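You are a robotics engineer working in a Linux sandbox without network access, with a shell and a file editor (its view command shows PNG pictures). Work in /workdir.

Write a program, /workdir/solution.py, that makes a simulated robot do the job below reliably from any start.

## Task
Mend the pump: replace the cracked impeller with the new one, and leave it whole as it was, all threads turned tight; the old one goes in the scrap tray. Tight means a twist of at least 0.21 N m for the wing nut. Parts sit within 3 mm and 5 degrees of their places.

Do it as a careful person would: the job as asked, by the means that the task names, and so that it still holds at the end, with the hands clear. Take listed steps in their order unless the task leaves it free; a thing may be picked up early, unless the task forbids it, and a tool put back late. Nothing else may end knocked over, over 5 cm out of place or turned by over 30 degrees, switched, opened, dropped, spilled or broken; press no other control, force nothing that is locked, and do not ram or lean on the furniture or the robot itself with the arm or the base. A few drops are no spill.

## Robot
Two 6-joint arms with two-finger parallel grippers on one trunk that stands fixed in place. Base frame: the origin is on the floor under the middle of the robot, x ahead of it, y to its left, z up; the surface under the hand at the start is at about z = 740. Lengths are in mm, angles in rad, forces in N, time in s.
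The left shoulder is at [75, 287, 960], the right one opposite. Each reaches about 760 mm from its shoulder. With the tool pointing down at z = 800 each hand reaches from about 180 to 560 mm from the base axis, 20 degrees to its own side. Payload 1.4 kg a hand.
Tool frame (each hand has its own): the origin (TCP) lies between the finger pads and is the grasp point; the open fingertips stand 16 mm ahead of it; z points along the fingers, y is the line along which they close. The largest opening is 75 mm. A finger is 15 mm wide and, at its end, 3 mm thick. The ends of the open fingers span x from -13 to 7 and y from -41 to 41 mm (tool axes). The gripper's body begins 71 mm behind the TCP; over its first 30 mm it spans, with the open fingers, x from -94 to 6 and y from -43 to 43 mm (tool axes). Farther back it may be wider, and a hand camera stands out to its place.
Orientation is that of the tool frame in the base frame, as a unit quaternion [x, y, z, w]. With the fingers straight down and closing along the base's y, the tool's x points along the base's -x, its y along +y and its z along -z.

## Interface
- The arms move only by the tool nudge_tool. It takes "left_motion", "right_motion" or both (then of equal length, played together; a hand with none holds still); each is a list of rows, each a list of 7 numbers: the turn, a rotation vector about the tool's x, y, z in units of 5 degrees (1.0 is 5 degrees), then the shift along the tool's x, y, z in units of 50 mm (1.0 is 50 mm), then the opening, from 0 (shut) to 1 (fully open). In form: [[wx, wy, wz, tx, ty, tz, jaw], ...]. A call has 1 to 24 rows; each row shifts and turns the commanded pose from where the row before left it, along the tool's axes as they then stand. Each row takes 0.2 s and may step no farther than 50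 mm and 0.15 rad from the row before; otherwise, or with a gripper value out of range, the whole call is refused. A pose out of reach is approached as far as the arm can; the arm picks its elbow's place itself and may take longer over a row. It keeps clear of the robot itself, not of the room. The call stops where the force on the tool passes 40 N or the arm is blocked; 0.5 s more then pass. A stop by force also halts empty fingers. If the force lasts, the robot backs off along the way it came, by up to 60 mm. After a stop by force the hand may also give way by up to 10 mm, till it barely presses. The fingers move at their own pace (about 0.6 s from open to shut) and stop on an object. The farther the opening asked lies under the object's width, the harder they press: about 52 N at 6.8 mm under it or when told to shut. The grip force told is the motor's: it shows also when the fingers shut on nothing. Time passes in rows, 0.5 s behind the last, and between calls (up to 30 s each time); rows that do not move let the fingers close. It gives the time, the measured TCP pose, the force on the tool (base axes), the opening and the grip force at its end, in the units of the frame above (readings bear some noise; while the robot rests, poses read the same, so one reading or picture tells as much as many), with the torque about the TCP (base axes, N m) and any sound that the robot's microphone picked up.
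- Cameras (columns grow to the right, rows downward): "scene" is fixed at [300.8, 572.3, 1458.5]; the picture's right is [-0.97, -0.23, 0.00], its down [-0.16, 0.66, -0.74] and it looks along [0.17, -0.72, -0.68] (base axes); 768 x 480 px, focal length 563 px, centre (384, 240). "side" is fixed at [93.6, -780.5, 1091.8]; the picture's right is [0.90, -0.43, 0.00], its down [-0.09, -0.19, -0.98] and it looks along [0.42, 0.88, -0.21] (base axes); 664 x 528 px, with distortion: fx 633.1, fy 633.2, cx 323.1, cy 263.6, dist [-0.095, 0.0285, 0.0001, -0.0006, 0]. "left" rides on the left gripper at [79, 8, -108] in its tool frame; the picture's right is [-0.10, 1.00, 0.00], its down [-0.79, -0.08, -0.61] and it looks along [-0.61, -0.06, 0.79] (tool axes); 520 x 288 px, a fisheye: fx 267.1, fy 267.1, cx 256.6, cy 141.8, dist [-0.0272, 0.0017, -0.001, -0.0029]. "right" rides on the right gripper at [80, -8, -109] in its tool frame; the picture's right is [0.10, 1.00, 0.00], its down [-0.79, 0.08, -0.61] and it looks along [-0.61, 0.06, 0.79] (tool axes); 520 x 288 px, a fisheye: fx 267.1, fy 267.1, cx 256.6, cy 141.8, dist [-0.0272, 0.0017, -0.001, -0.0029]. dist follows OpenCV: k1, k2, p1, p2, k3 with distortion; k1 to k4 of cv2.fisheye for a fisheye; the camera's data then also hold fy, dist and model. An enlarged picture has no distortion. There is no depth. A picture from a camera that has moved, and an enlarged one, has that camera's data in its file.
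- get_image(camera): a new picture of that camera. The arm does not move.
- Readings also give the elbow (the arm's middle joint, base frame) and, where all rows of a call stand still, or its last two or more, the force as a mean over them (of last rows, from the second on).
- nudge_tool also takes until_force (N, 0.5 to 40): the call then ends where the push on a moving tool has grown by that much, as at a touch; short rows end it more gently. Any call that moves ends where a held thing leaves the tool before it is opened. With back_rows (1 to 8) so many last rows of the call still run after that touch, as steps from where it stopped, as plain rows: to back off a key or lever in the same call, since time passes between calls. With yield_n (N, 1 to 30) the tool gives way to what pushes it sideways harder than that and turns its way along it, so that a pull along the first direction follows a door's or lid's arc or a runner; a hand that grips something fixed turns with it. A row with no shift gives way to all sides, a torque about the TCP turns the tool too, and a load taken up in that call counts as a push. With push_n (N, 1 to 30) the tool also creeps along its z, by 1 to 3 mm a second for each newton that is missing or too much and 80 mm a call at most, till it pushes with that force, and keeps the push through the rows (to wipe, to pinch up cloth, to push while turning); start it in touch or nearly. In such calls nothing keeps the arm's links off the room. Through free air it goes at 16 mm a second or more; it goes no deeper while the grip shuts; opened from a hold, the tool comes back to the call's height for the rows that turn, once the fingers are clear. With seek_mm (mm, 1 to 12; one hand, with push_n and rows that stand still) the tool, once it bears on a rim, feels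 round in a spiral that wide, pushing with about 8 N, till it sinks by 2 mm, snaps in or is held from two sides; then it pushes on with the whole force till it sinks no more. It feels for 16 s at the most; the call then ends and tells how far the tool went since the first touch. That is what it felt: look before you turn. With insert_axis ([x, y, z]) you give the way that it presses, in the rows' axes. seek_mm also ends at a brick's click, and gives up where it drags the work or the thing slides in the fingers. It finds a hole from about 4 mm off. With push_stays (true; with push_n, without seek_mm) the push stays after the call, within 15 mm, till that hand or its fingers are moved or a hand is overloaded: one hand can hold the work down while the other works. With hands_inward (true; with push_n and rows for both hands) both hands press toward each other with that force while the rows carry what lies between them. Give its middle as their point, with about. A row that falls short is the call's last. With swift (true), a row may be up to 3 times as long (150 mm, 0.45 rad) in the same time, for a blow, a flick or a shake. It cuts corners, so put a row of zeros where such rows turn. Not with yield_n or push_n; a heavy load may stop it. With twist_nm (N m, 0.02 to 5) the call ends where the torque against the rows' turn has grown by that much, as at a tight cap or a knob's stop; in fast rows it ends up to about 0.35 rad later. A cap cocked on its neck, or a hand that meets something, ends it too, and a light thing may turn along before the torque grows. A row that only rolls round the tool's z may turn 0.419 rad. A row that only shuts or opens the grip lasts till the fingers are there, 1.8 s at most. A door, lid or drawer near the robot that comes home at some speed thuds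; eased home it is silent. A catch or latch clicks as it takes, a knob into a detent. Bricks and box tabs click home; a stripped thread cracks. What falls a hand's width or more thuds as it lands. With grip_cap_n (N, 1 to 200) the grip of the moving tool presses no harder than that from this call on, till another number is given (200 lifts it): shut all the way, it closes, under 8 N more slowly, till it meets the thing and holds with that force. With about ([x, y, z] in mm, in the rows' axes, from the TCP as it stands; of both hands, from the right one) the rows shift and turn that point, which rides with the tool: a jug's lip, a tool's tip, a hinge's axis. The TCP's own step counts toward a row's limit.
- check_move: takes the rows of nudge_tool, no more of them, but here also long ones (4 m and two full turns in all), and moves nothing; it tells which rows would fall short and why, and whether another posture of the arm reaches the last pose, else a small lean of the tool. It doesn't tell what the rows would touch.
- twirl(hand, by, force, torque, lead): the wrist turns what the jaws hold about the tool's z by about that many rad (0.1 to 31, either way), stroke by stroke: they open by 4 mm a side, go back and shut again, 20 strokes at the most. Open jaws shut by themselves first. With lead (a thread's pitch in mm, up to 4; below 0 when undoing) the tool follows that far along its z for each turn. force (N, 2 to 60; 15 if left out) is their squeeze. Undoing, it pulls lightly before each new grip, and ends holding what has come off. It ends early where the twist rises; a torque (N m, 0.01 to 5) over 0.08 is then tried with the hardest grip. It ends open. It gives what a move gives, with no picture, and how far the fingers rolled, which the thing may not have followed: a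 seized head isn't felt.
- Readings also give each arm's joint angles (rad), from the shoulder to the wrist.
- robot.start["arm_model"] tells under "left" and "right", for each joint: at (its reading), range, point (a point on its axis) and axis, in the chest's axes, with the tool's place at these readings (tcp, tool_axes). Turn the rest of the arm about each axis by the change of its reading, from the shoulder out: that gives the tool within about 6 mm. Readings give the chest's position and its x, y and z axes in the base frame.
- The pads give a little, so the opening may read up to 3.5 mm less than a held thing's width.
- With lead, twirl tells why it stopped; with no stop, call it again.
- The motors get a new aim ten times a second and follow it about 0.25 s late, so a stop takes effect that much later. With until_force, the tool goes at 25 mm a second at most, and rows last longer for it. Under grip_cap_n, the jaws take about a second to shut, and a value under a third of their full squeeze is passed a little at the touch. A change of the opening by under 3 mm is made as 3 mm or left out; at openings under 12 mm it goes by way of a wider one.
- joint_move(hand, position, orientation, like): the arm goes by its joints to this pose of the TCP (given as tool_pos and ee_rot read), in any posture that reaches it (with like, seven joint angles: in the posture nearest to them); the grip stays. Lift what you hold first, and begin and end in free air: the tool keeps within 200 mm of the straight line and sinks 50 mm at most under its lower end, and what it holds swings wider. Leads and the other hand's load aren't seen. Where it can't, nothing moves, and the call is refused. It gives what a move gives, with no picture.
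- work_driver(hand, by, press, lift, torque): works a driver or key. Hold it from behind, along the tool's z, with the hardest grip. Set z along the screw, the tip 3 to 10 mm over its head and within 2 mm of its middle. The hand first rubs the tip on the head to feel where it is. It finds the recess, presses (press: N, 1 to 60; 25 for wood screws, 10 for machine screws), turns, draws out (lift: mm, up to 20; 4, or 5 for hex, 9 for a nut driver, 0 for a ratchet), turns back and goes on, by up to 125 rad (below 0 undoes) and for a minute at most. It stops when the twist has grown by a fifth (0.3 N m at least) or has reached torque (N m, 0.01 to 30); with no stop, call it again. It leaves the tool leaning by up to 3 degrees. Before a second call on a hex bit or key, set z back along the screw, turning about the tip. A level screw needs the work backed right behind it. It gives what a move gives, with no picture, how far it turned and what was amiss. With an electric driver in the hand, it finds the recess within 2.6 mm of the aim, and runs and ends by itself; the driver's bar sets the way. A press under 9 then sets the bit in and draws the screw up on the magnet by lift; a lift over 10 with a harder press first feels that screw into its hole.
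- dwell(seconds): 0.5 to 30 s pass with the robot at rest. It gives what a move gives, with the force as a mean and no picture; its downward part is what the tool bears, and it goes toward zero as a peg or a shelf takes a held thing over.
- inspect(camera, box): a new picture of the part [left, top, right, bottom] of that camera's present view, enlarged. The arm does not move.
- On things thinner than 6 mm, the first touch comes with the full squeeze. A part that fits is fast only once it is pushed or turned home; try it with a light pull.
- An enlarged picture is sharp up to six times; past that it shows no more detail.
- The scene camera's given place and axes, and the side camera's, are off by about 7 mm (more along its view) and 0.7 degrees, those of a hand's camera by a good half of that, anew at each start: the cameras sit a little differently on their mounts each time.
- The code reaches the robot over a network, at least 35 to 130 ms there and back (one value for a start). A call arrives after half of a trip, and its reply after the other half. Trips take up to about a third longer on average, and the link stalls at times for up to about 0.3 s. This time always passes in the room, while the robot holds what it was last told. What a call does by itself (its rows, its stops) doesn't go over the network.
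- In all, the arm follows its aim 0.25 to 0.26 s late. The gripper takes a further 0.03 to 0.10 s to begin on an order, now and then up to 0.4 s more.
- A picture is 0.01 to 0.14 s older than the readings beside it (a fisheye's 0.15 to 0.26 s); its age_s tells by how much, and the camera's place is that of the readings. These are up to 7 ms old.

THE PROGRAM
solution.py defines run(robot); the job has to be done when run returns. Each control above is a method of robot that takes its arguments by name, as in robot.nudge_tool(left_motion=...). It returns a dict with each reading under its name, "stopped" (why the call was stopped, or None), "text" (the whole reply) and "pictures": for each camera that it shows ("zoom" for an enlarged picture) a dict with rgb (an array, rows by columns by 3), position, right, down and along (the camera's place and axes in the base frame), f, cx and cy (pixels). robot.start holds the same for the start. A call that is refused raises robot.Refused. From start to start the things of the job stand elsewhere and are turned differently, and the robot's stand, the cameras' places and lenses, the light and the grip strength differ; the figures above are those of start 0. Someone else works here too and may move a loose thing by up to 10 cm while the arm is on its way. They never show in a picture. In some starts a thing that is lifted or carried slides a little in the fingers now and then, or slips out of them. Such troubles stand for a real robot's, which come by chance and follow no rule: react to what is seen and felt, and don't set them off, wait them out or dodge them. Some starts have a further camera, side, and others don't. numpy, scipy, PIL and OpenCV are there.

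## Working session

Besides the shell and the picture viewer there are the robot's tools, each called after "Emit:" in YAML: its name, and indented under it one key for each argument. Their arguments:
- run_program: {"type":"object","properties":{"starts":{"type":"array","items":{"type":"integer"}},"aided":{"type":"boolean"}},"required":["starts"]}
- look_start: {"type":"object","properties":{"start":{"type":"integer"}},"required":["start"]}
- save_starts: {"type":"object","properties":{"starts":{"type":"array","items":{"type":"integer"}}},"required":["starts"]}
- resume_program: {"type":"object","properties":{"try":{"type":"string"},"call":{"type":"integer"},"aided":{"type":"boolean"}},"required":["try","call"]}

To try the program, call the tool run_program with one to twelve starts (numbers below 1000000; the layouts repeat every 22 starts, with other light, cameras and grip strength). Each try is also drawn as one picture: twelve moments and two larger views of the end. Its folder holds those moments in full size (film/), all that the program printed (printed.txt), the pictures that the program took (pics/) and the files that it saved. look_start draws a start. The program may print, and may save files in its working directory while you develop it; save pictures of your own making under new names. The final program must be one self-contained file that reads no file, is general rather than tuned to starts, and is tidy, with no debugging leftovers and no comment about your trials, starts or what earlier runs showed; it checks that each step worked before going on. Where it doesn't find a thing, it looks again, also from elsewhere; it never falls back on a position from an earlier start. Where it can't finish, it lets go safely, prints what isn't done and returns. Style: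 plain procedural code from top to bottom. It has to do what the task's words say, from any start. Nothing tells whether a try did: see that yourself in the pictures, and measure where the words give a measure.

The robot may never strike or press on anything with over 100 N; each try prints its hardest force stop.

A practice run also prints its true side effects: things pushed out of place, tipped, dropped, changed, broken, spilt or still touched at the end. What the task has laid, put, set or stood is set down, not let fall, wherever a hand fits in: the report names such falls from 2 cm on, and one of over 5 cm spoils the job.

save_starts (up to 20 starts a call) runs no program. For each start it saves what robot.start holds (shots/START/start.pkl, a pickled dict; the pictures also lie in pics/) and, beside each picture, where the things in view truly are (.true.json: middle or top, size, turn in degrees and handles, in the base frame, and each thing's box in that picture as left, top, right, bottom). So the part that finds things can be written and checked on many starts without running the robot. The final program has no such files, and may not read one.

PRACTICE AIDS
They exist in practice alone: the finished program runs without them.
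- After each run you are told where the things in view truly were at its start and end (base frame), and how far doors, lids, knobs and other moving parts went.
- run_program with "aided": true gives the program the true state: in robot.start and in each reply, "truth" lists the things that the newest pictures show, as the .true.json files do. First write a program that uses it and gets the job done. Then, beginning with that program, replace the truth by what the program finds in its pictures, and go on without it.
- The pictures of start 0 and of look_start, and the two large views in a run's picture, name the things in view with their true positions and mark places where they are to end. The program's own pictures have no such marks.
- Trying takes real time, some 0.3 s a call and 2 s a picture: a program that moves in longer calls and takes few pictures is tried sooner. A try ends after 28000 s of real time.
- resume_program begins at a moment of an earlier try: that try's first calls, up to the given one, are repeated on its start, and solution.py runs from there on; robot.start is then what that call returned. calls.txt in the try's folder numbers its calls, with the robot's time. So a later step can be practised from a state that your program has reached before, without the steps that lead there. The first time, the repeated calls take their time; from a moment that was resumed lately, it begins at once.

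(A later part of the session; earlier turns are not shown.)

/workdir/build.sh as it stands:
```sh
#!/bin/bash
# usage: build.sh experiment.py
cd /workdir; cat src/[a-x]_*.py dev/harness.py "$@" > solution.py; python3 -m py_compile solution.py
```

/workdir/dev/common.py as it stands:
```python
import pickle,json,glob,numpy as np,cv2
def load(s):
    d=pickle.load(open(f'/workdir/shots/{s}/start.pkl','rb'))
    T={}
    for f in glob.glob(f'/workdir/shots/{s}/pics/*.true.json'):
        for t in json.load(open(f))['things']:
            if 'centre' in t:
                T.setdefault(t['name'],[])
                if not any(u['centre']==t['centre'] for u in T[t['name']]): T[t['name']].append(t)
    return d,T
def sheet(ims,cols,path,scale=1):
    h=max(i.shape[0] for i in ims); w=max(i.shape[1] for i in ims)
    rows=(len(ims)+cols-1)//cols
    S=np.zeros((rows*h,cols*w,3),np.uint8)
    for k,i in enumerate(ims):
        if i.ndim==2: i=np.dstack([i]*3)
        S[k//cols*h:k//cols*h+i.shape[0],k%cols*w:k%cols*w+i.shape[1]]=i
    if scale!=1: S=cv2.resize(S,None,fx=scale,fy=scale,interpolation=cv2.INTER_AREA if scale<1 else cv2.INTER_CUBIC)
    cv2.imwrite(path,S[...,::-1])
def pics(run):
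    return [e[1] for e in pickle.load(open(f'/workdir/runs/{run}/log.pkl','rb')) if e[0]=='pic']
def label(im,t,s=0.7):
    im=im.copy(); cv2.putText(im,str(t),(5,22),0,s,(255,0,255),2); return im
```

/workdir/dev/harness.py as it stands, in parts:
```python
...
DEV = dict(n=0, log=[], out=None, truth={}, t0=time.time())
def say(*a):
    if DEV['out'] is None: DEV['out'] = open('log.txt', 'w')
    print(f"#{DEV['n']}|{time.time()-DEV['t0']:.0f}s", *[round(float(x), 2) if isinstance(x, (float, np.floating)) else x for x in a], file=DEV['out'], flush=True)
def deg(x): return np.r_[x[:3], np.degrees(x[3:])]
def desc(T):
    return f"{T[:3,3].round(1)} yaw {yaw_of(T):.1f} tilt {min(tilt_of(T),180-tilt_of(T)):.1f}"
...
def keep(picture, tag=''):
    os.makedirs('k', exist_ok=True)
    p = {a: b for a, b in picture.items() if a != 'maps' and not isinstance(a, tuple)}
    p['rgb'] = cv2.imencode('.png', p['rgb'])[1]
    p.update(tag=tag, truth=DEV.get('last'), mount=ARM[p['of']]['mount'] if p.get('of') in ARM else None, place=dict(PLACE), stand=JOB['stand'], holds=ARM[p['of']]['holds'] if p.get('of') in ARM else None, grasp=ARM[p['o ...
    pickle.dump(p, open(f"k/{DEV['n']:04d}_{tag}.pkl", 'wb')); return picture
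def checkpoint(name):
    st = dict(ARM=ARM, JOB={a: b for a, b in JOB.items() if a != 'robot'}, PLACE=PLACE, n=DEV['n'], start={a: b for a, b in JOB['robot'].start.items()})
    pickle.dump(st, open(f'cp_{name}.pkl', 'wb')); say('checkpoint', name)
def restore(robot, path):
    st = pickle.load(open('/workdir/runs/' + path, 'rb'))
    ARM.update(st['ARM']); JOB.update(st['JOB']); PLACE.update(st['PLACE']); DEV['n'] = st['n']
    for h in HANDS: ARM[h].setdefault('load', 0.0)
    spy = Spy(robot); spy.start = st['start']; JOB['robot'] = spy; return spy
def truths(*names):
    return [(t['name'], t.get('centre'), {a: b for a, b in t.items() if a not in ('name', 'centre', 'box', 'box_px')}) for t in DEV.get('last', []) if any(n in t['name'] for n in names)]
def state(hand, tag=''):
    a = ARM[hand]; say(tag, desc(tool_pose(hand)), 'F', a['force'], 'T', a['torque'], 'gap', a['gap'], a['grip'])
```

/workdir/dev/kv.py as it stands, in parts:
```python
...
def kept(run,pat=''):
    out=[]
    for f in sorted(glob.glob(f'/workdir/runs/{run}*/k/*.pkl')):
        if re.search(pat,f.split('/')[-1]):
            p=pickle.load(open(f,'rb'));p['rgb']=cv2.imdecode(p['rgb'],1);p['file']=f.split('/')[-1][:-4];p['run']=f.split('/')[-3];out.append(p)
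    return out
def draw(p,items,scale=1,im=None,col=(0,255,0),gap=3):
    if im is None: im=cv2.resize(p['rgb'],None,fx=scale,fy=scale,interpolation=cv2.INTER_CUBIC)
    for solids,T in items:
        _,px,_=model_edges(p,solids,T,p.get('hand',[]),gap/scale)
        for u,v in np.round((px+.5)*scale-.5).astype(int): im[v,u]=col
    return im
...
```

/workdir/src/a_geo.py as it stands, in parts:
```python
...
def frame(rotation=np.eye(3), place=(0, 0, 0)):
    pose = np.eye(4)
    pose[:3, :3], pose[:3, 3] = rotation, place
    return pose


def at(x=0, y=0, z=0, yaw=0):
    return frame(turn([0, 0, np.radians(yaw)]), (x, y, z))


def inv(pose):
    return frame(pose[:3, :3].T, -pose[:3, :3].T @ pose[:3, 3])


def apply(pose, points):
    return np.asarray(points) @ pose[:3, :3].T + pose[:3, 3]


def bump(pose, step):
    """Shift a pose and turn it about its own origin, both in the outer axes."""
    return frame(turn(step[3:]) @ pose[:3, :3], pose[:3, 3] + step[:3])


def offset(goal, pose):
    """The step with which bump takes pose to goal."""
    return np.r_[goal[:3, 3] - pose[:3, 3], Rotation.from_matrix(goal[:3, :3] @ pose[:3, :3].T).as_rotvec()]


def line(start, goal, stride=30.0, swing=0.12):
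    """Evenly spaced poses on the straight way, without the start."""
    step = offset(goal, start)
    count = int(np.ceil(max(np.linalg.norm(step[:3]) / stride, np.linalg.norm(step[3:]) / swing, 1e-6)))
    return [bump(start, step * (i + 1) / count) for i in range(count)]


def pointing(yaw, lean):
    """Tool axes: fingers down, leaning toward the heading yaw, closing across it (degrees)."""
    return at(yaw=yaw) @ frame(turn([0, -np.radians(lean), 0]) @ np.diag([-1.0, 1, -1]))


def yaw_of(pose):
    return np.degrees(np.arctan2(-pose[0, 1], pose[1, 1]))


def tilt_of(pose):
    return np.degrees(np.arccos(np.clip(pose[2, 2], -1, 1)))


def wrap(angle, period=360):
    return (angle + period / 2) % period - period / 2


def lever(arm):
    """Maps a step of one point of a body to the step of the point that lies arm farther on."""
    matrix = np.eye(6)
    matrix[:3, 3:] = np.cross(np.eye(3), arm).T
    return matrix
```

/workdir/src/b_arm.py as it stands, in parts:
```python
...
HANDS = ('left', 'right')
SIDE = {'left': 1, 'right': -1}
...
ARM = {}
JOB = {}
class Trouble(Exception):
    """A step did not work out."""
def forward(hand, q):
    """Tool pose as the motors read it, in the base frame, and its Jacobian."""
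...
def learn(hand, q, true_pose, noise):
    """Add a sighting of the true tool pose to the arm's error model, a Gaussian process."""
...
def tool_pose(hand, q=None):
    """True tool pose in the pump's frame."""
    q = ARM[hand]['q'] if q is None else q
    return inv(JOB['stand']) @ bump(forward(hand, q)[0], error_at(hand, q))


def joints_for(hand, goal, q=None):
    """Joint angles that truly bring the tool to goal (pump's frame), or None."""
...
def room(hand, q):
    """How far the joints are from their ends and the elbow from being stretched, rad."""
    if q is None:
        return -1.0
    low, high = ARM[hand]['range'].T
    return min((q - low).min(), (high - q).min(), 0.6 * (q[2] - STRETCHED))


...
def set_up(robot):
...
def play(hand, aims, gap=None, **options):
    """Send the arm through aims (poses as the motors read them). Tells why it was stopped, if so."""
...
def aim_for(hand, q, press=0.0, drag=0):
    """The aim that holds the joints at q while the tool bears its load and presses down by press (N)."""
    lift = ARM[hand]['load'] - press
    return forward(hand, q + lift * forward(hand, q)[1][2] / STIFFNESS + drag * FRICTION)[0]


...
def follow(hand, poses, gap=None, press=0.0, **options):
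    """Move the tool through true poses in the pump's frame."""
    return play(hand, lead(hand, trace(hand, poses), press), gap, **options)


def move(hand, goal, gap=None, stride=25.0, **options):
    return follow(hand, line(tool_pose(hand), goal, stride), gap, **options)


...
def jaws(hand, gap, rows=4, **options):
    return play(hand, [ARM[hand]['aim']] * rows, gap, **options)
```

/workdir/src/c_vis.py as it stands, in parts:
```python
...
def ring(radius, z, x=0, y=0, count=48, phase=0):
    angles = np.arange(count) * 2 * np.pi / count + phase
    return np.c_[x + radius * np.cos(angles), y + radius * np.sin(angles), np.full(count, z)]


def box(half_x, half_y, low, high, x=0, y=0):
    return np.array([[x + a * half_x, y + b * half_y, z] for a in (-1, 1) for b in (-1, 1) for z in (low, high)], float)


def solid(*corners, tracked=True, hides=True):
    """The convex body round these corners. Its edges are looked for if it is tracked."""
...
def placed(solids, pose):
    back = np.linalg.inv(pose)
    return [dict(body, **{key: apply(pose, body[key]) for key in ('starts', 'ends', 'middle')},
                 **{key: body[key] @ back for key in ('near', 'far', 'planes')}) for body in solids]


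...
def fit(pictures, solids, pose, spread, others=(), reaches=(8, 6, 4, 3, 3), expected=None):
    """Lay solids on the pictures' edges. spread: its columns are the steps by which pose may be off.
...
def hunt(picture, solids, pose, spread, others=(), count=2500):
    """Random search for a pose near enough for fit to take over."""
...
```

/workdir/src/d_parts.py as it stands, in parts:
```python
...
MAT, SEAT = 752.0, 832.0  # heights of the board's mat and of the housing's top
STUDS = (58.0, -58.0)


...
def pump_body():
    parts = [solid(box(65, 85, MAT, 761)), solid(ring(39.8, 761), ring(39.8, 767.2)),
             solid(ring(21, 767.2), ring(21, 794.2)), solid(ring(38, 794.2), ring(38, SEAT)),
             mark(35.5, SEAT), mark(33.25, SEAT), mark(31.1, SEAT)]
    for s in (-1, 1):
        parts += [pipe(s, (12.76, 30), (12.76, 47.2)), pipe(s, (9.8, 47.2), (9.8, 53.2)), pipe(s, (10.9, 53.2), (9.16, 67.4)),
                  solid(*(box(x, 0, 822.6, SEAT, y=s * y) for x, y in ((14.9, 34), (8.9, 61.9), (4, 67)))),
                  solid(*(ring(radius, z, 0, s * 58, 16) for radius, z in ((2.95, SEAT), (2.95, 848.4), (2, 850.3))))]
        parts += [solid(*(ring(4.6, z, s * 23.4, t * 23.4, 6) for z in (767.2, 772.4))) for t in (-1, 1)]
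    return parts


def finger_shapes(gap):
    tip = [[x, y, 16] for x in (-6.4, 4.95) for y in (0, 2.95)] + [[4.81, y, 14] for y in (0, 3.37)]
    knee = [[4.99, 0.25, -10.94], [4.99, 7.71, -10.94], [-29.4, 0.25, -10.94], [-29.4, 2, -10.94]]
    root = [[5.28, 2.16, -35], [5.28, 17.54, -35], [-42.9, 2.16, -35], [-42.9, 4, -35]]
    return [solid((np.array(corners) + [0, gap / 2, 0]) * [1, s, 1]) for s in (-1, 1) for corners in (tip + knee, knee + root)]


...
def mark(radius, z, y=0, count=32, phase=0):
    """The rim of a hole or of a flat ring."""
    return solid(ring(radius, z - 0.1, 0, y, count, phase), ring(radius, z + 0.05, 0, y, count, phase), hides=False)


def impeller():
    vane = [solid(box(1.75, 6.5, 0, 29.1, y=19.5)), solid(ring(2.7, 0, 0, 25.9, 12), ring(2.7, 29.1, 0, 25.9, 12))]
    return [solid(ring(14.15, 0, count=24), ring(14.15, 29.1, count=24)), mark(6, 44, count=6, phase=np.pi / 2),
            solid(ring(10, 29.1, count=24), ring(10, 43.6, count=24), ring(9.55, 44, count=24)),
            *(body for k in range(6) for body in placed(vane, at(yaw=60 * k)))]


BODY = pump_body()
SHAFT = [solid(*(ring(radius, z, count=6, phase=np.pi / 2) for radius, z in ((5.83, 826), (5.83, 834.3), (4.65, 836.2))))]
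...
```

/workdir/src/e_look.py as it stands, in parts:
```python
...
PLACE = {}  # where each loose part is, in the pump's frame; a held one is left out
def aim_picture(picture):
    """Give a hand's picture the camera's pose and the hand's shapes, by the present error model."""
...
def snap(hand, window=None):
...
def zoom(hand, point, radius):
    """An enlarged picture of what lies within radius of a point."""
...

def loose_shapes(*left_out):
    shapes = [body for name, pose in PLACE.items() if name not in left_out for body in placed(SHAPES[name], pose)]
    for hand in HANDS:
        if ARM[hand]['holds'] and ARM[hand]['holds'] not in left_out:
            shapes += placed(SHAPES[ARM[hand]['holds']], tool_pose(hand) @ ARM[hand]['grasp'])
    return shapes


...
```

View /workdir/v/a.png

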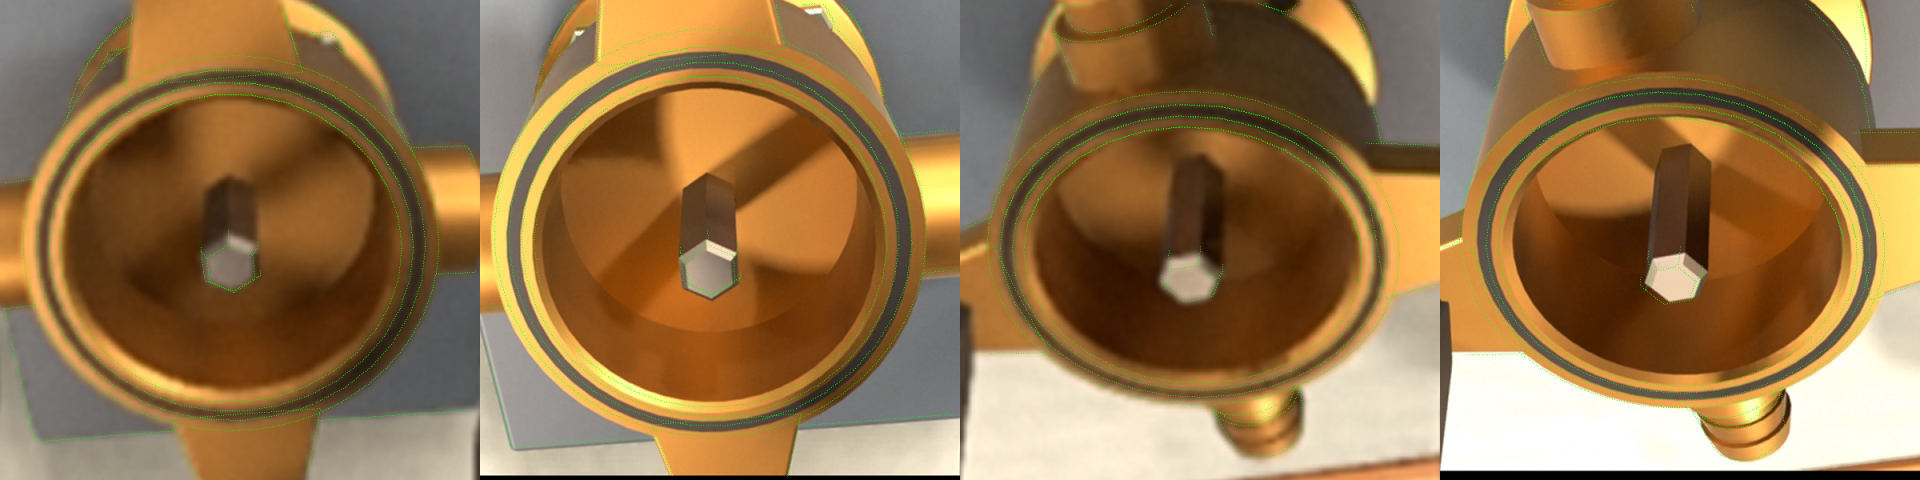

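```bash
cd /workdir && python3 - <<'E'
s=open('src/d_parts.py').read()
i=s.index("BODY = pump_body()")
s=s[:i]+'''def tray():
    walls = [solid(box(*half, 0, 25, *(s * np.array(place)))) for s in (-1, 1) for half, place in (((2, 60), (48, 0)), ((50, 2), (0, 58)))]
    return walls + [solid(box(46, 56, 0, 4))]


BODY = pump_body()
WING = ((5.2, 2.1), (14.25, 7.45), (16, 12.8), (16, 19.15), (13.1, 21), (9.05, 19.1), (5.2, 8.6))

# A part's frame has its origin in the middle of its foot. symmetry: the turn after which it looks the same.
# It is gripped at the height grip_at, from one of the headings, with squeeze (N); the opening then lies within gaps.
# On the pump, it touches shaft or studs at the height meets, and may be turned to and fro by wiggle to find them.
NUT = dict(solids=[solid(ring(7.55, 0, count=24), ring(7.55, 10.1, count=24)), mark(4.4, 10.1),
                   *(solid(*(box(1.8, 0, z, z, y=s * y) for y, z in WING)) for s in (-1, 1))],
           radius=17, height=21, symmetry=180, weight=0.1, grip_at=15.5, headings=(0, 180), squeeze=200, gaps=(28, 34),
           meets=850.3, wiggle=0)
COVER = dict(solids=[solid(*(ring(radius, z, 0, y) for z in (0, 4) for radius, y in ((38, 0), (9.86, 58), (9.86, -58)))),
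                     solid(ring(15.37, 4), ring(15.37, 20.8), ring(13.2, 23)), mark(3.8, 4, 58), mark(3.8, 4, -58)],
             radius=68, height=23, symmetry=180, weight=2.7, grip_at=16, headings=range(0, 360, 30), squeeze=200, gaps=(27, 33),
             meets=850.3, wiggle=1.5)
IMPELLER = dict(solids=impeller(), radius=29, height=44, symmetry=60, weight=0.7, grip_at=39.5, headings=range(30, 390, 60),
                squeeze=200, gaps=(9, 20), meets=836.2, wiggle=5)
PARTS = {'left nut': dict(NUT, seat=at(0, 58, 836)), 'right nut': dict(NUT, seat=at(0, -58, 836)),
         'cover': dict(COVER, seat=at(z=SEAT)), 'old impeller': dict(IMPELLER, seat=at(z=802)),
         'new impeller': dict(IMPELLER, seat=at(z=802), squeeze=30), 'tray': dict(solids=tray(), radius=78, height=25, symmetry=180)}
'''
s=s.replace("mark(35.5, SEAT), mark(33.25, SEAT), mark(31.1, SEAT)]","mark(35.5, SEAT), mark(33.25, SEAT), mark(31.1, SEAT),\n             solid(*(ring(radius, z, count=6, phase=np.pi / 2) for radius, z in ((5.83, 826), (5.83, 834.3), (4.65, 836.2))))]")
s=s.replace("STUDS = (58.0, -58.0)\n","")
open('src/d_parts.py','w').write(s)
s=open('src/e_look.py').read()
i=s.index("def loose_shapes")
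s=s[:i]+'''def held_pose(hand):
    return tool_pose(hand) @ ARM[hand]['grasp']


def held_shapes(hand):
    """The held part in its own frame; an impeller gives way between the fingers."""
    arm = ARM[hand]
    across = arm['grasp'][1, :3]
    squash = max(1 - (arm['gap'] + 0.7) / 17.3, 0) if 'impeller' in arm['holds'] else 0
    return placed(PARTS[arm['holds']]['solids'], frame(np.eye(3) - squash * np.outer(across, across)))


def part_shapes(names):
    return [body for name in names if name in PLACE for body in placed(PARTS[name]['solids'], PLACE[name])] + \\
        [body for hand in HANDS if ARM[hand]['holds'] in names for body in placed(held_shapes(hand), held_pose(hand))]


def all_but(*names):
    return BODY + part_shapes([name for name in PARTS if name not in names])


def seated(name, within=3.0):
    """Whether a part is known to be at its place on the pump."""
    return name in PLACE and np.linalg.norm(offset(PLACE[name], PARTS[name]['seat'])[:3]) < within and tilt_of(PLACE[name]) < 4


def bearings(pictures, doubt):
    """Fit the pump to a hand's pictures and learn from it where the tool truly is. Tells whether that worked."""
    hand, q = pictures[0]['of'], pictures[0]['q']
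    pivot, fixed = at(z=SEAT), ['cover'] * seated('cover', 1.5)
    shapes, others = placed(BODY + part_shapes(fixed), inv(pivot)), part_shapes([name for name in PARTS if name not in fixed])
    spread = np.diag([1, 1, 1, 0.005, 0.005, 0.005]) * doubt
    pose = hunt(pictures[0], shapes, pivot, spread, others, int(400 * doubt))
    pose, share, _ = fit(pictures[:1], shapes, pose, 2.5 * spread, others, (5, 4, 3), pivot)
    if share < 0.45:
        return False
    pose, _, covariance = fit(pictures, shapes, pose, 2.5 * spread, others, (8, 6, 4, 3), pivot)
    tool = pivot @ inv(pose) @ tool_pose(hand, q)
    carry = lever(tool[:3, 3] - pivot[:3, 3])
    learn(hand, q, tool, carry @ covariance @ carry.T)
    for picture in pictures:
        aim_picture(picture)
    return True


def look(hand, name, pose):
    """An enlarged picture of a part at pose, after taking bearings from the pump."""
    part = PARTS[name]
    pictures = [snap(hand), zoom(hand, apply(pose, [0, 0, part['height'] / 2]), 1.1 * part['radius'] + 14)]
    if not bearings(pictures, 2.5) and np.hypot(*pose[:2, 3]) < 80 and not bearings(pictures, 8):
        raise Trouble('the pump is not where it was')
    return pictures[1]


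def match(picture, solids, pose, spread, others):
    """The pose near the expected one at which solids fit the picture best, and the share of their edges found."""
    fits = [fit([picture], solids, start, spread, others, expected=pose) for start in (pose, hunt(picture, solids, pose, spread, others, 1500))]
    return max(fits, key=lambda found: found[1])[:2]


def spot(hand, name, spread=(3, 3, 1.5, 0.01, 0.01, 0.1)):
    """Look at a part where it is thought to be and correct its place. Tells whether it is there."""
    picture = look(hand, name, PLACE[name])
    pose, share = match(picture, PARTS[name]['solids'], PLACE[name], np.diag(spread), all_but(name))
    if share > 0.45:
        PLACE[name] = pose
    return share > 0.45


def examine(hand):
    """Measure how the held part sits in the fingers."""
    arm = ARM[hand]
    picture = look(hand, arm['holds'], held_pose(hand))
    tool = tool_pose(hand, picture['q'])
    expected = tool @ arm['grasp']
    for slid in (1, 3):
        spread = lever(expected[:3, 3] - tool[:3, 3]) @ np.kron(np.eye(2), tool[:3, :3]) @ np.diag([2 * slid, 0.7, 2 * slid, 0.02, 0.06 * slid, 0.04])
        pose, share = match(picture, held_shapes(hand), expected, spread, all_but(arm['holds']))
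        if share > 0.45:
            arm['grasp'] = inv(tool) @ pose
            return
    raise Trouble('the %s does not sit in the fingers as it should' % arm['holds'])
'''
open('src/e_look.py','w').write(s)
E
cat > src/f_plan.py <<'E'


# ---------------------------------------------------------------- planning

OVER_ALL = 870.0  # a height that clears the whole pump
GRIPPER = np.r_[np.mgrid[-94:7:20, -43:44:17.2, -101:-70:30].reshape(3, -1).T, np.mgrid[40:101:15, -28:29:14, -128:-87:20].reshape(3, -1).T]


def grip_on(name, heading, lean):
    """The tool's pose in the frame of an upright part."""
    return at(z=PARTS[name]['grip_at']) @ pointing(heading, lean) @ at(2, 0, -7)


def opening_for(name):
    return PARTS[name]['gaps'][1] + 12


def raised(pose, height):
    return at(z=max(height - pose[2, 3], 0)) @ pose


def heading_to(hand, pose):
    """The heading from a hand's shoulder to a pose."""
    x, y, _ = pose[:3, 3] - apply(inv(JOB['stand']) @ JOB['chest'], ARM[hand]['points'][0])
    return np.degrees(np.arctan2(y, x))


def posture(hand, tool):
    """The joint angles for a tool pose with the elbow up, or None."""
    heading = heading_to(hand, tool)
    roll = wrap(yaw_of(tool) - heading)
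    swivel, wrist = SIDE[hand] * np.radians([-heading - yaw_of(JOB['stand']), roll])
    return joints_for(hand, tool, np.array([swivel, 0.7, 1.2, 1.0, 1.57, wrist])) if abs(roll) < 135 else None


def edge_points(solids, count):
    return np.vstack([np.linspace(body['starts'], body['ends'], count).reshape(-1, 3) for body in solids])


def clearance(points, solids):
    """How far the points stay from the mat and from the solids, up to 30 mm."""
    least = min(points[:, 2].min() - MAT, 30)
    for body in solids:
        near = points[((points - body['middle']) ** 2).sum(1) < (body['radius'] + 30) ** 2]
        if len(near):
            least = min(least, (near @ body['planes'][:, :3].T + body['planes'][:, 3]).max(1).min())
    return least


def ease(hand, tool, name, obstacles):
    """How well a hand can work on a part at this tool pose and lift it from there; below 0 it can't."""
    free = min(room(hand, posture(hand, tool)), 0.3)
    if free > 0:
        free = min(free, room(hand, posture(hand, raised(tool, OVER_ALL + PARTS[name]['height'] + 10))))
    if free > 0:
        fingers = apply(tool, edge_points(finger_shapes(opening_for(name)), 4))
        free = min(free, clearance(fingers, obstacles) / 10, (clearance(apply(tool, GRIPPER), obstacles) - 10) / 60)
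    return free - 0.03


def best_way(name, targets, hands=HANDS):
    """The hand and the grip with which a part is best taken and brought to one of the targets, or None."""
    obstacles, ways = all_but(name), []
    for hand in hands:
        for heading in PARTS[name]['headings']:
            for lean in (15, 5, 25, 35):
                grip = grip_on(name, heading, lean)
                first = ease(hand, PLACE[name] @ grip, name, obstacles)
                both = min(first, max(ease(hand, target @ grip, name, obstacles) for target in targets)) if first > 0 else first
                if both > 0:
                    twist = abs(wrap(yaw_of(PLACE[name] @ grip) - heading_to(hand, PLACE[name])))
                    ways.append((both - 0.005 * abs(lean - 15) - 0.0003 * twist, hand, grip))
    return max(ways, key=lambda way: way[0])[1:] if ways else None


def alike(name, pose):
    """The poses in which a part is as good as at pose."""
    return [pose @ at(yaw=yaw) for yaw in range(0, 360, PARTS[name]['symmetry'])]


def best_target(hand, targets):
    """The one of the targets to which the hand brings what it holds most easily."""
    name, grip = ARM[hand]['holds'], inv(ARM[hand]['grasp'])
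    obstacles = all_but(name)
    eases = [ease(hand, target @ grip, name, obstacles) for target in targets]
    if max(eases) < -0.02:
        raise Trouble('the %s cannot be brought there as it is held' % name)
    turns = [abs(wrap(yaw_of(target) - yaw_of(held_pose(hand)))) for target in targets]
    return targets[np.argmax(np.array(eases) - 0.0001 * np.array(turns))]


def travel(hand, goal, gap=None):
    """Go up, across and down to goal, no higher than the things on the way call for."""
    arm, start = ARM[hand], tool_pose(hand)
    q = posture(hand, goal)
    if room(hand, q) < 0:
        raise Trouble('a pose is out of the %s hand\'s reach' % hand)
    middle = frame(tool_pose(hand, (arm['q'] + q) / 2)[:3, :3], (start[:3, 3] + goal[:3, 3]) / 2)
    points = np.r_[GRIPPER, edge_points(finger_shapes(max(arm['gap'], gap or 0)), 3)]
    if arm['holds']:
        points = np.r_[points, apply(arm['grasp'], edge_points(held_shapes(hand), 1)[::3])]
    obstacles = all_but(arm['holds'])
    for height in np.arange(min(start[2, 3], goal[2, 3]), 1000, 8):
        corners = [raised(pose, height) for pose in (start, middle, goal)]
        across = [corners[0], *line(*corners[:2]), *line(*corners[1:])]
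        if all(apply(pose, points)[:, 2].min() > MAT + 48 and clearance(apply(pose, points), obstacles) > 14 for pose in across):
            break
    follow(hand, line(start, corners[0], 20) + across)
    move(hand, goal, gap)
E
cat > src/g_handle.py <<'E'


# ---------------------------------------------------------------- handling


def grip_point(name):
    return np.array([0, 0, PARTS[name]['grip_at']])


def pinch(hand, name):
    """Shut the fingers on a part and check that it is between them."""
    narrow, wide = PARTS[name]['gaps']
    jaws(hand, 0, 1, grip_cap_n=PARTS[name]['squeeze'])
    if not narrow < ARM[hand]['gap'] < wide:
        jaws(hand, 0, 4)
    if not narrow < ARM[hand]['gap'] < wide:
        raise Trouble('the fingers did not close on the %s' % name)


def hold(hand, name):
    """Note that a pinched part now goes with the hand."""
    grasp = inv(tool_pose(hand)) @ PLACE.pop(name)
    grasp[1, 3] -= apply(grasp, grip_point(name))[1]
    ARM[hand].update(holds=name, grasp=grasp, load=PARTS[name]['weight'])


def let_go(hand):
    """Ease off, open the fingers and lift the hand clear of the part."""
    arm = ARM[hand]
    name = arm['holds']
    arm['load'] = 0.0
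    play(hand, [aim_for(hand, arm['q'])] * 3)
    PLACE[name], arm['holds'] = held_pose(hand), None
    jaws(hand, opening_for(name), 1, grip_cap_n=200)
    move(hand, at(z=40) @ tool_pose(hand), stride=12)


def reach_for(hand, name, grip):
    """Bring the open fingers round a part, after a look at it from close by."""
    travel(hand, at(z=50) @ PLACE[name] @ grip, opening_for(name))
    if not spot(hand, name):
        raise Trouble('the %s is not where it was' % name)
    for height in (22, 22, 0, 0):
        move(hand, at(z=height) @ PLACE[name] @ grip, stride=12)


def carry_to(hand, pose, stride=25.0, **options):
    move(hand, pose @ inv(ARM[hand]['grasp']), stride=stride, **options)


def set_down(hand, pose):
    """Lower the held part till it stands at pose, and let go of it."""
    carry_to(hand, at(z=10) @ pose)
    carry_to(hand, at(z=-2) @ pose, 4, press=2)
    if held_pose(hand)[2, 3] > pose[2, 3] + 5:
        carry_to(hand, at(z=-2) @ pose, 4, press=4)
    if held_pose(hand)[2, 3] > pose[2, 3] + 5:
        raise Trouble('something is in the way of the %s' % ARM[hand]['holds'])
    let_go(hand)


def enter(hand, seat):
    """Bring the held part over its shaft or studs and feel it onto them."""
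    arm = ARM[hand]
    part = PARTS[arm['holds']]
    meeting = raised(seat, part['meets'])
    travel(hand, at(z=18) @ meeting @ inv(arm['grasp']))
    for attempt in range(4):
        if attempt:
            carry_to(hand, at(z=10) @ meeting, 6)
        examine(hand)
        carry_to(hand, at(z=5) @ meeting, 6)
        examine(hand)
        carry_to(hand, at(z=3) @ meeting)
        carry_to(hand, at(z=-6) @ meeting, 2.5, press=1.5)
        for inner, outer, press in ((0.5, 1.5, 3), (1.5, 3, 4 + 2 * attempt), (None, None, None)):
            if held_pose(hand)[2, 3] < part['meets'] - 5:
                return
            if inner:
                spiral = [at(r * np.cos(a), r * np.sin(a), -3) @ meeting @ at(yaw=part['wiggle'] * r / 3 * np.sin(1.5 * a))
                          for r, a in zip(np.linspace(inner, outer, 20), np.arange(20) * np.pi / 5)]
                follow(hand, [pose @ inv(arm['grasp']) for pose in spiral + [at(z=-6) @ meeting]], press=press)
    raise Trouble('the %s does not go on' % arm['holds'])


def slide(hand, seat, end, most):
    """Push or pull the held part straight along its shaft or studs to the height end, with as much force as it takes."""
    force, way = 2, np.sign(end - held_pose(hand)[2, 3])
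    while force <= most:
        before = held_pose(hand)[2, 3]
        if way > 0 and before > end:
            return True
        carry_to(hand, raised(seat, before + 5 * way), 3, press=-way * force)
        went = (held_pose(hand)[2, 3] - before) * way
        force = force + 4 if went < 3 else max(force - 3, 2) if went > 8 else force
    return False
E
cat > dev/common_x.py <<'E'
def tr(*n): say([(t[0], t[1], t[2].get('yaw'), t[2].get('tilt'), t[2].get('foot_top_z')) for t in truths(*n)])
def spied(name, after):
    inner = globals()[name]
    def outer(*a, **k):
        try: r = inner(*a, **k)
        except Trouble as e: say('!!', name, e); raise
        after(r, *a, **k); return r
    globals()[name] = outer
def _fit(r, pictures, solids, pose, *a, **k): DEV['fit'] = r
spied('fit', _fit)
spied('bearings', lambda r, ps, doubt: (say('bearings', r, doubt, DEV['fit'][1], deg(offset(DEV['fit'][0], at(z=SEAT)))), [keep(p, f'b{i}') for i, p in enumerate(ps)]))
spied('match', lambda r, p, s, pose, *a: say('match', r[1], desc(r[0]), deg(offset(r[0], pose))))
spied('carry_to', lambda r, h, pose, *a, **k: say('carry', k or '', desc(held_pose(h)), 'err', deg(offset(held_pose(h), pose))[[0, 1, 2, 5]], 'F', ARM[h]['force'], ARM[h]['gap']))
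spied('pinch', lambda r, h, n: state(h, 'pinch ' + n) if 'nut' not in n or DEV.get('pinches') else 0)
spied('let_go', lambda r, h: state(h, 'let go'))
spied('travel', lambda r, h, *a, **k: state(h, 'travel ' + h))
spied('best_way', lambda r, n, *a: say('way', n, r and r[0], r and desc(r[1])))
spied('enter', lambda r, h, *a: say('entered', desc(held_pose(h))))
E
cat > dev/e9.py <<'E'
def rest(h): travel(h, at(-130, SIDE[h] * 270, 930) @ pointing(0, 10))
def run(robot):
    robot = restore(robot, '011_start0/cp_open.pkl'); say('begin')
    for h in HANDS:
        old, ARM[h]['sightings'] = ARM[h]['sightings'], []
        for q, e, _, noise in old: learn(h, q, inv(JOB['stand']) @ bump(forward(h, q)[0], e), noise)
    PLACE.update({'old impeller': at(z=802), 'new impeller': at(-19, 247, MAT, -11), 'cover': at(-75, -248, MAT, -29), 'left nut': at(-109, 118, MAT, -23), 'right nut': at(-113, -127, MAT, 31), 'tray': at(70, -230, MAT)})
    name = 'old impeller'; inside = [PLACE['tray'] @ at(0, 0, 4, y) for y in range(0, 360, 30)]
    h, grip = best_way(name, inside); reach_for(h, name, grip); pinch(h, name); hold(h, name)
    say('slid', slide(h, at(z=802), 842, 35)); examine(h); tr('cracked')
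    T = best_target(h, inside); travel(h, at(z=45) @ T @ inv(ARM[h]['grasp'])); say('tray', spot(h, 'tray')); examine(h); set_down(h, T); spot(h, name); tr('cracked')
    rest(h)
    name = 'new impeller'; seats = alike(name, PARTS[name]['seat'])
    h, grip = best_way(name, seats); reach_for(h, name, grip); pinch(h, name); hold(h, name)
    T = best_target(h, seats); enter(h, T); tr('new'); checkpoint('entered')
    slide(h, T, 802, 30); tr('new'); let_go(h); PLACE[name] = T; spot(h, name, (1, 1, 4, .01, .01, .05)); tr('new')
    checkpoint('swapped'); last = h
    name = 'cover'; seats = alike(name, PARTS[name]['seat'])
    h, grip = best_way(name, seats)
    if h != last: rest(last)
    reach_for(h, name, grip); pinch(h, name); hold(h, name)
    T = best_target(h, seats); enter(h, T); tr('cover')
    slide(h, T, SEAT, 8); let_go(h); PLACE[name] = T; spot(h, name, (1, 1, 3, .02, .02, .02)); tr('cover')
    checkpoint('covered'); last = h
    name = 'right nut'; seats = [PARTS[name]['seat'] @ at(yaw=100)]
    h, grip = best_way(name, seats, ['right'])
    if h != last: rest(last)
    reach_for(h, name, grip); pinch(h, name); hold(h, name)
    T = seats[0]; enter(h, T); tr('nut')
    slide(h, T, 836, 4); examine(h); tr('nut')
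    checkpoint('nuton')
    yaw = yaw_of(held_pose(h)); rise = held_pose(h)[2, 3] - 836; G = inv(ARM[h]['grasp'])
    for i in range(10):
        follow(h, [PARTS[name]['seat'] @ at(z=rise - t / 2, yaw=yaw - 180.5 * t) @ G for t in np.linspace(0, 1, 9)[1:]], press=3 if i < 2 else 0, swift=True); rise -= .5; state(h, f'turned {rise:.1f}')
        ARM[h]['holds'] = None; PLACE[name] = PARTS[name]['seat'] @ at(z=rise, yaw=yaw); G = grip_on(name, 0, 15)
        jaws(h, 44, 1)
        follow(h, [PARTS[name]['seat'] @ at(z=rise, yaw=yaw - 180 * t) @ G for t in np.linspace(1, 0, 9)[1:]], swift=True)
        spot(h, name, (.7, .7, 1.5, .01, .01, .05)); tr('nut'); pinch(h, name)
    checkpoint('five')
E
sed -i "s/if a != 'maps' and not isinstance(a, tuple)}\n    p\['rgb'\]/&/" dev/harness.py; ./build.sh dev/common_x.py dev/e9.py && cat > dev/t9.py <<'E'
from kv import *
from common import load
import time
d,T=load(0)
class R: start=d
set_up(R)
st=pickle.load(open('/workdir/runs/011_start0/cp_open.pkl','rb'));ARM.update(st['ARM']);JOB.update(st['JOB'])
for h in HANDS:
    ARM[h]['load']=0
    old, ARM[h]['sightings'] = ARM[h]['sightings'], []
    for q, e, _, noise in old: learn(h, q, inv(JOB['stand']) @ bump(forward(h, q)[0], e), noise)
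PLACE.update({'old impeller': at(z=802), 'new impeller': at(-19, 247, MAT, -11), 'cover': at(-75, -248, MAT, -29), 'left nut': at(-109, 118, MAT, -23), 'right nut': at(-113, -127, MAT, 31), 'tray': at(70, -230, MAT)})
for name,tg in (('old impeller',[PLACE['tray'] @ at(0, 0, 4, y) for y in range(0, 360, 30)]),('new impeller',None),('cover',None),('right nut',[at(0,-58,836,100)])):
    t=time.time();r=best_way(name,tg or alike(name,PARTS[name]['seat']));print(name,r and r[0],r and desc(r[1]),time.time()-t)
    if name=='old impeller':PLACE[name]=at(70,-230,756)
E
cd dev; python3 t9.py
```

```text
old impeller None None 0.21828842163085938
new impeller None None 0.6051194667816162
cover right [-3.2 -1.9 22.2] yaw 30.0 tilt 15.0 0.833380937576294
right nut right [-3.7  0.  21.7] yaw -0.0 tilt 15.0 0.0956881046295166
```

```bash
cd /workdir/dev && cat >> t9.py <<'E'
name='old impeller';PLACE[name]=at(z=802);ob=all_but(name);h='right'
for P in (at(z=802),at(70,-230,756)):
  for lean in (5,15,25):
    tool=P@grip_on(name,30,lean)
    print(lean,room(h,posture(h,tool)),room(h,posture(h,raised(tool,924))),posture(h,raised(tool,924)),clearance(apply(tool,edge_points(finger_shapes(32),4)),ob),clearance(apply(tool,GRIPPER),ob))
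E
python3 t9.py | tail -6
```

```text
5 0.4176639140475407 0.10267770574367474 [0.56 0.96 0.64 1.43 1.55 0.08] -0.07148469492187814 30
15 0.627907629740649 0.48154472700953477 [0.56 0.68 1.11 1.05 1.55 0.08] -0.9921248000640617 30
25 0.7919576946897583 0.6733935847821152 [0.56 0.5  1.42 0.75 1.56 0.08] -1.5939670024276893 30
5 0.5054168747607716 0.12718856096376663 [ 0.06  0.92  0.71  1.41  1.51 -0.42] 26.271549435922537 30
15 0.6779179276760763 0.44659490782137246 [ 0.03  0.69  1.11  1.09  1.43 -0.44] 26.584887057536264 30
25 0.820692561600919 0.6530772417957302 [-0.01  0.52  1.39  0.82  1.34 -0.45] 25.905734154403447 30
```

```bash
cd /workdir && sed -i 's/grip_at=39.5/grip_at=41.5/' src/d_parts.py && sed -i 's|clearance(fingers, obstacles) / 10|(clearance(fingers, obstacles) + 2) / 10|' src/f_plan.py && cd dev && python3 t9.py | head -4 && cd .. && ./build.sh dev/common_x.py dev/e9.py
```

```text
old impeller right [-3.2 -1.9 47.7] yaw 30.0 tilt 15.0 1.1743972301483154
new impeller left [-4.1  2.4 47. ] yaw -30.0 tilt 25.0 0.6743583679199219
cover right [-3.2 -1.9 22.2] yaw 30.0 tilt 15.0 0.7307548522949219
right nut right [-3.7  0.  21.7] yaw -0.0 tilt 15.0 0.12079048156738281
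```

Emit:
resume_program:
  try: "011_start0"
  call: 335
  aided: true

```text
start 0: the program crashed; ended at 497 s after 4 calls; force stops 0; side effects: none; picture: runs/013_start0/film.png
truly, at the start (base frame, mm): new impeller middle [436.0, 197.0, 774.0], turned -101.0 degrees; pump cover middle [455.0, -50.0, 843.0], turned -90.0 degrees; wing nut middle [455.0, 8.0, 846.0], turned -90.0 degrees; wing nut middle [455.0, -108.0, 846.0], turned -90.0 degrees; scrap tray top [525.0, -280.0, 756.0], turned -90.0 degrees; pump body middle [455.0, -50.0, 801.0], turned -90.0 degrees; pump work board middle [455.0, -50.0, 750.0], turned -90.0 degrees; scrap tray middle [525.0, -280.0, 764.0], turned -90.0 degrees
truly, at the end (base frame, mm): new impeller middle [436.0, 197.0, 774.0], turned -101.0 degrees; pump cover middle [380.0, -298.0, 763.0], turned -119.0 degrees; wing nut middle [346.0, 68.0, 762.0], turned -113.0 degrees; wing nut middle [342.0, -177.0, 762.0], turned 121.0 degrees; cracked impeller middle [455.0, -50.0, 824.0], turned -90.0 degrees; scrap tray top [525.0, -280.0, 756.0], turned -90.0 degrees; pump body middle [455.0, -50.0, 801.0], turned -90.0 degrees; pump work board middle [455.0, -50.0, 750.0], turned -90.0 degrees; scrap tray middle [525.0, -280.0, 764.0], turned -90.0 degrees; pump leaflet middle [779.0, -47.0, 873.0], turned -90.0 degrees; lamp work board middle [450.0, -50.0, 516.0], turned -90.0 degrees
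Traceback (most recent call last):
  File "solution.py", line 987, in run
    h, grip = best_way(name, inside); reach_for(h, name, grip); pinch(h, name); hold(h, name)
                                      ~~~~~~~~~^^^^^^^^^^^^^^^
  File "solution.py", line 856, in reach_for
    if not spot(hand, name):
           ~~~~^^^^^^^^^^^^
  File "solution.py", line 687, in spot
    picture = look(hand, name, PLACE[name])
  File "solution.py", line 674, in look
    if not bearings(pictures, 2.5) and np.hypot(*pose[:2, 3]) < 80 and not bearings(pictures, 8):
           ~~~~~~~~^^^^^^^^^^^^^^^
  File "solution.py", line 965, in outer
    try: r = inner(*a, **k)
             ~~~~~^^^^^^^^^
  File "solution.py", line 654, in bearings
    pivot, fixed = at(z=SEAT), ['cover'] * seated('cover', 1.5)
                               ~~~~~~~~~~^~~~~~~~~~~~~~~~~~~~~~
TypeError: can't multiply sequence by non-int of type 'numpy.bool'
```

```bash
cd /workdir && sed -i "s/\['cover'\] \* seated('cover', 1.5)/['cover'] if seated('cover', 1.5) else []/" src/e_look.py && ./build.sh dev/common_x.py dev/e9.py
```

```text
(no output)
```

Emit:
resume_program:
  try: "011_start0"
  call: 335
  aided: true

```text
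start 0: the program crashed; ended at 554 s after 47 calls; force stops 0; side effects: seapump impeller is still touched; picture: runs/014_start0/film.png
truly, at the start (base frame, mm): new impeller middle [436.0, 197.0, 774.0], turned -101.0 degrees; pump cover middle [455.0, -50.0, 843.0], turned -90.0 degrees; wing nut middle [455.0, 8.0, 846.0], turned -90.0 degrees; wing nut middle [455.0, -108.0, 846.0], turned -90.0 degrees; scrap tray top [525.0, -280.0, 756.0], turned -90.0 degrees; pump body middle [455.0, -50.0, 801.0], turned -90.0 degrees; pump work board middle [455.0, -50.0, 750.0], turned -90.0 degrees; scrap tray middle [525.0, -280.0, 764.0], turned -90.0 degrees
truly, at the end (base frame, mm): new impeller middle [453.0, -49.0, 873.0], turned -90.0 degrees; pump cover middle [380.0, -298.0, 763.0], turned -119.0 degrees; wing nut middle [346.0, 68.0, 762.0], turned -113.0 degrees; wing nut middle [342.0, -177.0, 762.0], turned 121.0 degrees; cracked impeller middle [517.0, -278.0, 778.0], turned -90.0 degrees; scrap tray top [525.0, -280.0, 756.0], turned -90.0 degrees; pump body middle [455.0, -50.0, 801.0], turned -90.0 degrees; pump work board middle [455.0, -50.0, 750.0], turned -90.0 degrees; scrap tray middle [525.0, -280.0, 764.0], turned -90.0 degrees; pump leaflet middle [779.0, -47.0, 873.0], turned -90.0 degrees; lamp work board middle [450.0, -50.0, 516.0], turned -90.0 degrees
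Traceback (most recent call last):
  File "solution.py", line 993, in run
    T = best_target(h, seats); enter(h, T); tr('new'); checkpoint('entered')
                               ~~~~~^^^^^^
  File "solution.py", line 965, in outer
    try: r = inner(*a, **k)
             ~~~~~^^^^^^^^^
  File "solution.py", line 886, in enter
    examine(hand)
    ~~~~~~~^^^^^^
  File "solution.py", line 706, in examine
    raise Trouble('the %s does not sit in the fingers as it should' % arm['holds'])
<run_path>.Trouble: the new impeller does not sit in the fingers as it should
```

```bash
cd /workdir && cut -c1-200 runs/014_start0/log.txt
```

```text
#335|1s begin
#335|2s way old impeller right [-3.2 -1.9 47.7] yaw 30.0 tilt 15.0
#337|6s travel right [ -5.1   1.  900.2] yaw 30.3 tilt 14.8 F [-7.3 -5.  -1.7] T [-0.01 -0.09  0.02] gap 31.6 0.0
#339|8s bearings True 2.5 0.71 [ 0.64 -1.54 -0.19 -0.13  0.2  -0.24]
#339|9s match 0.77 [ -0.1  -0.  802.3] yaw -0.1 tilt 0.1 [-0.11 -0.04  0.28  0.06 -0.02 -0.11]
#344|18s pinch old impeller [ -2.9  -0.5 849.8] yaw 30.1 tilt 14.8 F [-0.3  0.5  1. ] T [0.04 0.04 0.  ] gap 16.4 52.3
#345|23s carry {'press': np.float64(-2.0)} [ -1.    1.3 803.5] yaw 0.0 tilt 0.1 err [-0.98  1.29 -3.8   0.03] F [-0.6 -0.7 -3.5] 16.8
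#346|28s carry {'press': np.float64(-6.0)} [ -1.1   1.1 806.1] yaw -0.1 tilt 0.3 err [-1.05  1.13 -2.41 -0.08] F [-1.5 -1.7 -8.2] 16.8
#347|33s carry {'press': np.float64(-10.0)} [ -0.8   1.8 813.8] yaw 0.0 tilt 0.4 err [-0.79  1.76  2.74  0.05] F [ 1.3  0.2 -8.3] 16.8
#348|38s carry {'press': np.float64(-10.0)} [ -0.9   1.5 814.1] yaw 0.0 tilt 0.4 err [-0.87  1.54 -4.7   0.04] F [ -3.5  -2.9 -12.4] 16.8
#349|43s carry {'press': np.float64(-14.0)} [ -0.4   1.7 820.4] yaw 0.0 tilt 0.3 err [-0.38  1.72  1.24  0.05] F [ -3.1  -1.7 -12.7] 16.8
#350|47s carry {'press': np.float64(-14.0)} [ -0.3   1.4 824.2] yaw 0.0 tilt 0.3 err [-0.27  1.43 -1.14  0.02] F [ -0.5  -0.7 -12.9] 16.8
#351|52s carry {'press': np.float64(-14.0)} [  0.1   1.7 834.5] yaw 0.1 tilt 0.2 err [0.11 1.65 5.33 0.05] F [ 0.2 -0.7 -8.5] 16.8
#352|55s carry {'press': np.float64(-11.0)} [ 13.9  10.9 866.2] yaw 0.1 tilt 4.1 err [13.89 10.94 26.64  0.03] F [-4.1 -2.7 -3.3] 16.8
#352|55s slid True
#354|57s bearings True 2.5 0.55 [ 1.49  4.33 -4.97  1.39 -0.97  0.47]
#354|57s match 0.64 [ 13.3   7.5 870.4] yaw 0.1 tilt 4.1 [ 0.67  0.34 -0.01  0.06 -0.21  0.19]
#354|57s [('cracked impeller', [469.0, -41.0, 887.0], -90.0, 4, [863.0, 912.0])]
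#356|68s travel right [  66.8 -228.1  848.3] yaw 30.2 tilt 14.2 F [ 5.4  0.  -0.8] T [-0.03  0.11 -0.02] gap 16.8 51.7
#358|70s bearings True 2.5 0.57 [ 1.52  2.35  1.03  0.47  0.36 -0.25]
#358|70s match 0.46 [  69.1 -230.8  751.6] yaw 0.2 tilt 0.3 [-0.94 -0.79 -0.44 -0.16 -0.22  0.16]
#358|70s tray True
#360|72s bearings True 2.5 0.61 [ 0.06  3.52 -1.23 -0.31  0.24  0.2 ]
#360|73s match 0.61 [  68.5 -230.2  800.5] yaw 0.2 tilt 0.3 [ 0.05  0.14  0.1   0.15 -0.18 -0.  ]
#361|76s carry  [  67.1 -229.   765.4] yaw -0.1 tilt 0.7 err [-2.93  0.96 -0.56 -0.05] F [ 1.9  0.5 -1.7] 16.8
#362|80s carry {'press': 2} [  62.8 -227.9  756.3] yaw 0.1 tilt 1.5 err [-7.19  2.08  2.26  0.07] F [-2.1  0.2  3.3] 16.8
#365|87s let go [  61.9 -225.8  841.8] yaw 30.2 tilt 12.5 F [ 1.1  0.  -0.5] T [-0.01 -0.01 -0.03] gap 32.0 0.0
#367|89s bearings True 2.5 0.6 [-0.59  3.21 -0.88 -0.49  0.14  0.22]
#367|89s match 0.71 [  62.5 -230.   755.9] yaw -0.2 tilt 0.4 [-0.11 -2.69 -1.08 -0.04 -1.24 -0.21]
#367|89s [('cracked impeller', [517.0, -278.0, 778.0], -90.0, 0, [756.0, 800.0])]
#369|94s travel right [-129.8 -266.1  930.9] yaw 0.4 tilt 9.8 F [-0.3  0.  -0.2] T [0.02 0.   0.01] gap 32.0 0.1
#369|94s way new impeller left [-4.1  2.4 47. ] yaw -30.0 tilt 25.0
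#371|99s travel left [-22.3 250.5 847.4] yaw -41.2 tilt 25.0 F [-2.5 -0.9 -0.1] T [-0.01 -0.06  0.03] gap 32.4 0.1
#373|101s bearings True 2.5 0.56 [ 0.57 -4.44 -0.94  0.55 -0.16 -0.14]
#373|101s match 0.78 [-18.9 247.6 750.5] yaw -10.9 tilt 0.2 [ 0.11  0.64 -1.51  0.12 -0.2   0.14]
#378|110s pinch new impeller [-23.3 250.1 795.7] yaw -40.9 tilt 25.1 F [-0.3  1.1  0.5] T [-0.05 -0.01 -0.02] gap 18.3 23.0
#380|121s travel left [ -7.    3.8 897.9] yaw -30.1 tilt 24.5 F [-0.9  0.4 -1.9] T [-0.01 -0.03  0.01] gap 16.4 25.8
#382|123s bearings True 2.5 0.83 [-0.72 -0.26  2.54 -0.01 -0.52 -0.23]
#382|123s match 0.17 [ -4.1   2.4 851.4] yaw 1.1 tilt 2.7 [-1.32  0.27  0.89  0.48  1.79  0.97]
#382|123s match 0.18 [ -4.7   2.9 851.7] yaw 1.2 tilt 3.1 [-2.01  0.81  1.19  0.82  2.16  1.13]
#382|123s !! enter the new impeller does not sit in the fingers as it should
```

```bash
cd /workdir/dev && cat > v2.py <<'E'
from kv import *
ims=[]
for p in kept('014','0382_b1|0373_b1|0360_b1')+kept('012','0399_newhover1'):
    it=[]
    if p['holds']: it=[(PARTS['new impeller']['solids'],p['pose']@inv(p['mount'])@p['grasp'])]
    print(p['file'],p['gap'],p['rgb'].shape)
    ims.append(label(cv2.resize(draw(p,it),(480,480),interpolation=cv2.INTER_AREA),p['file']))
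sheet(ims,4,'/workdir/v/a.png')
E
python3 v2.py
```

```text
0360_b1 16.8 (520, 520, 3)
0373_b1 32.4 (520, 520, 3)
0382_b1 16.4 (520, 520, 3)
0399_newhover1 10.9 (520, 520, 3)
```

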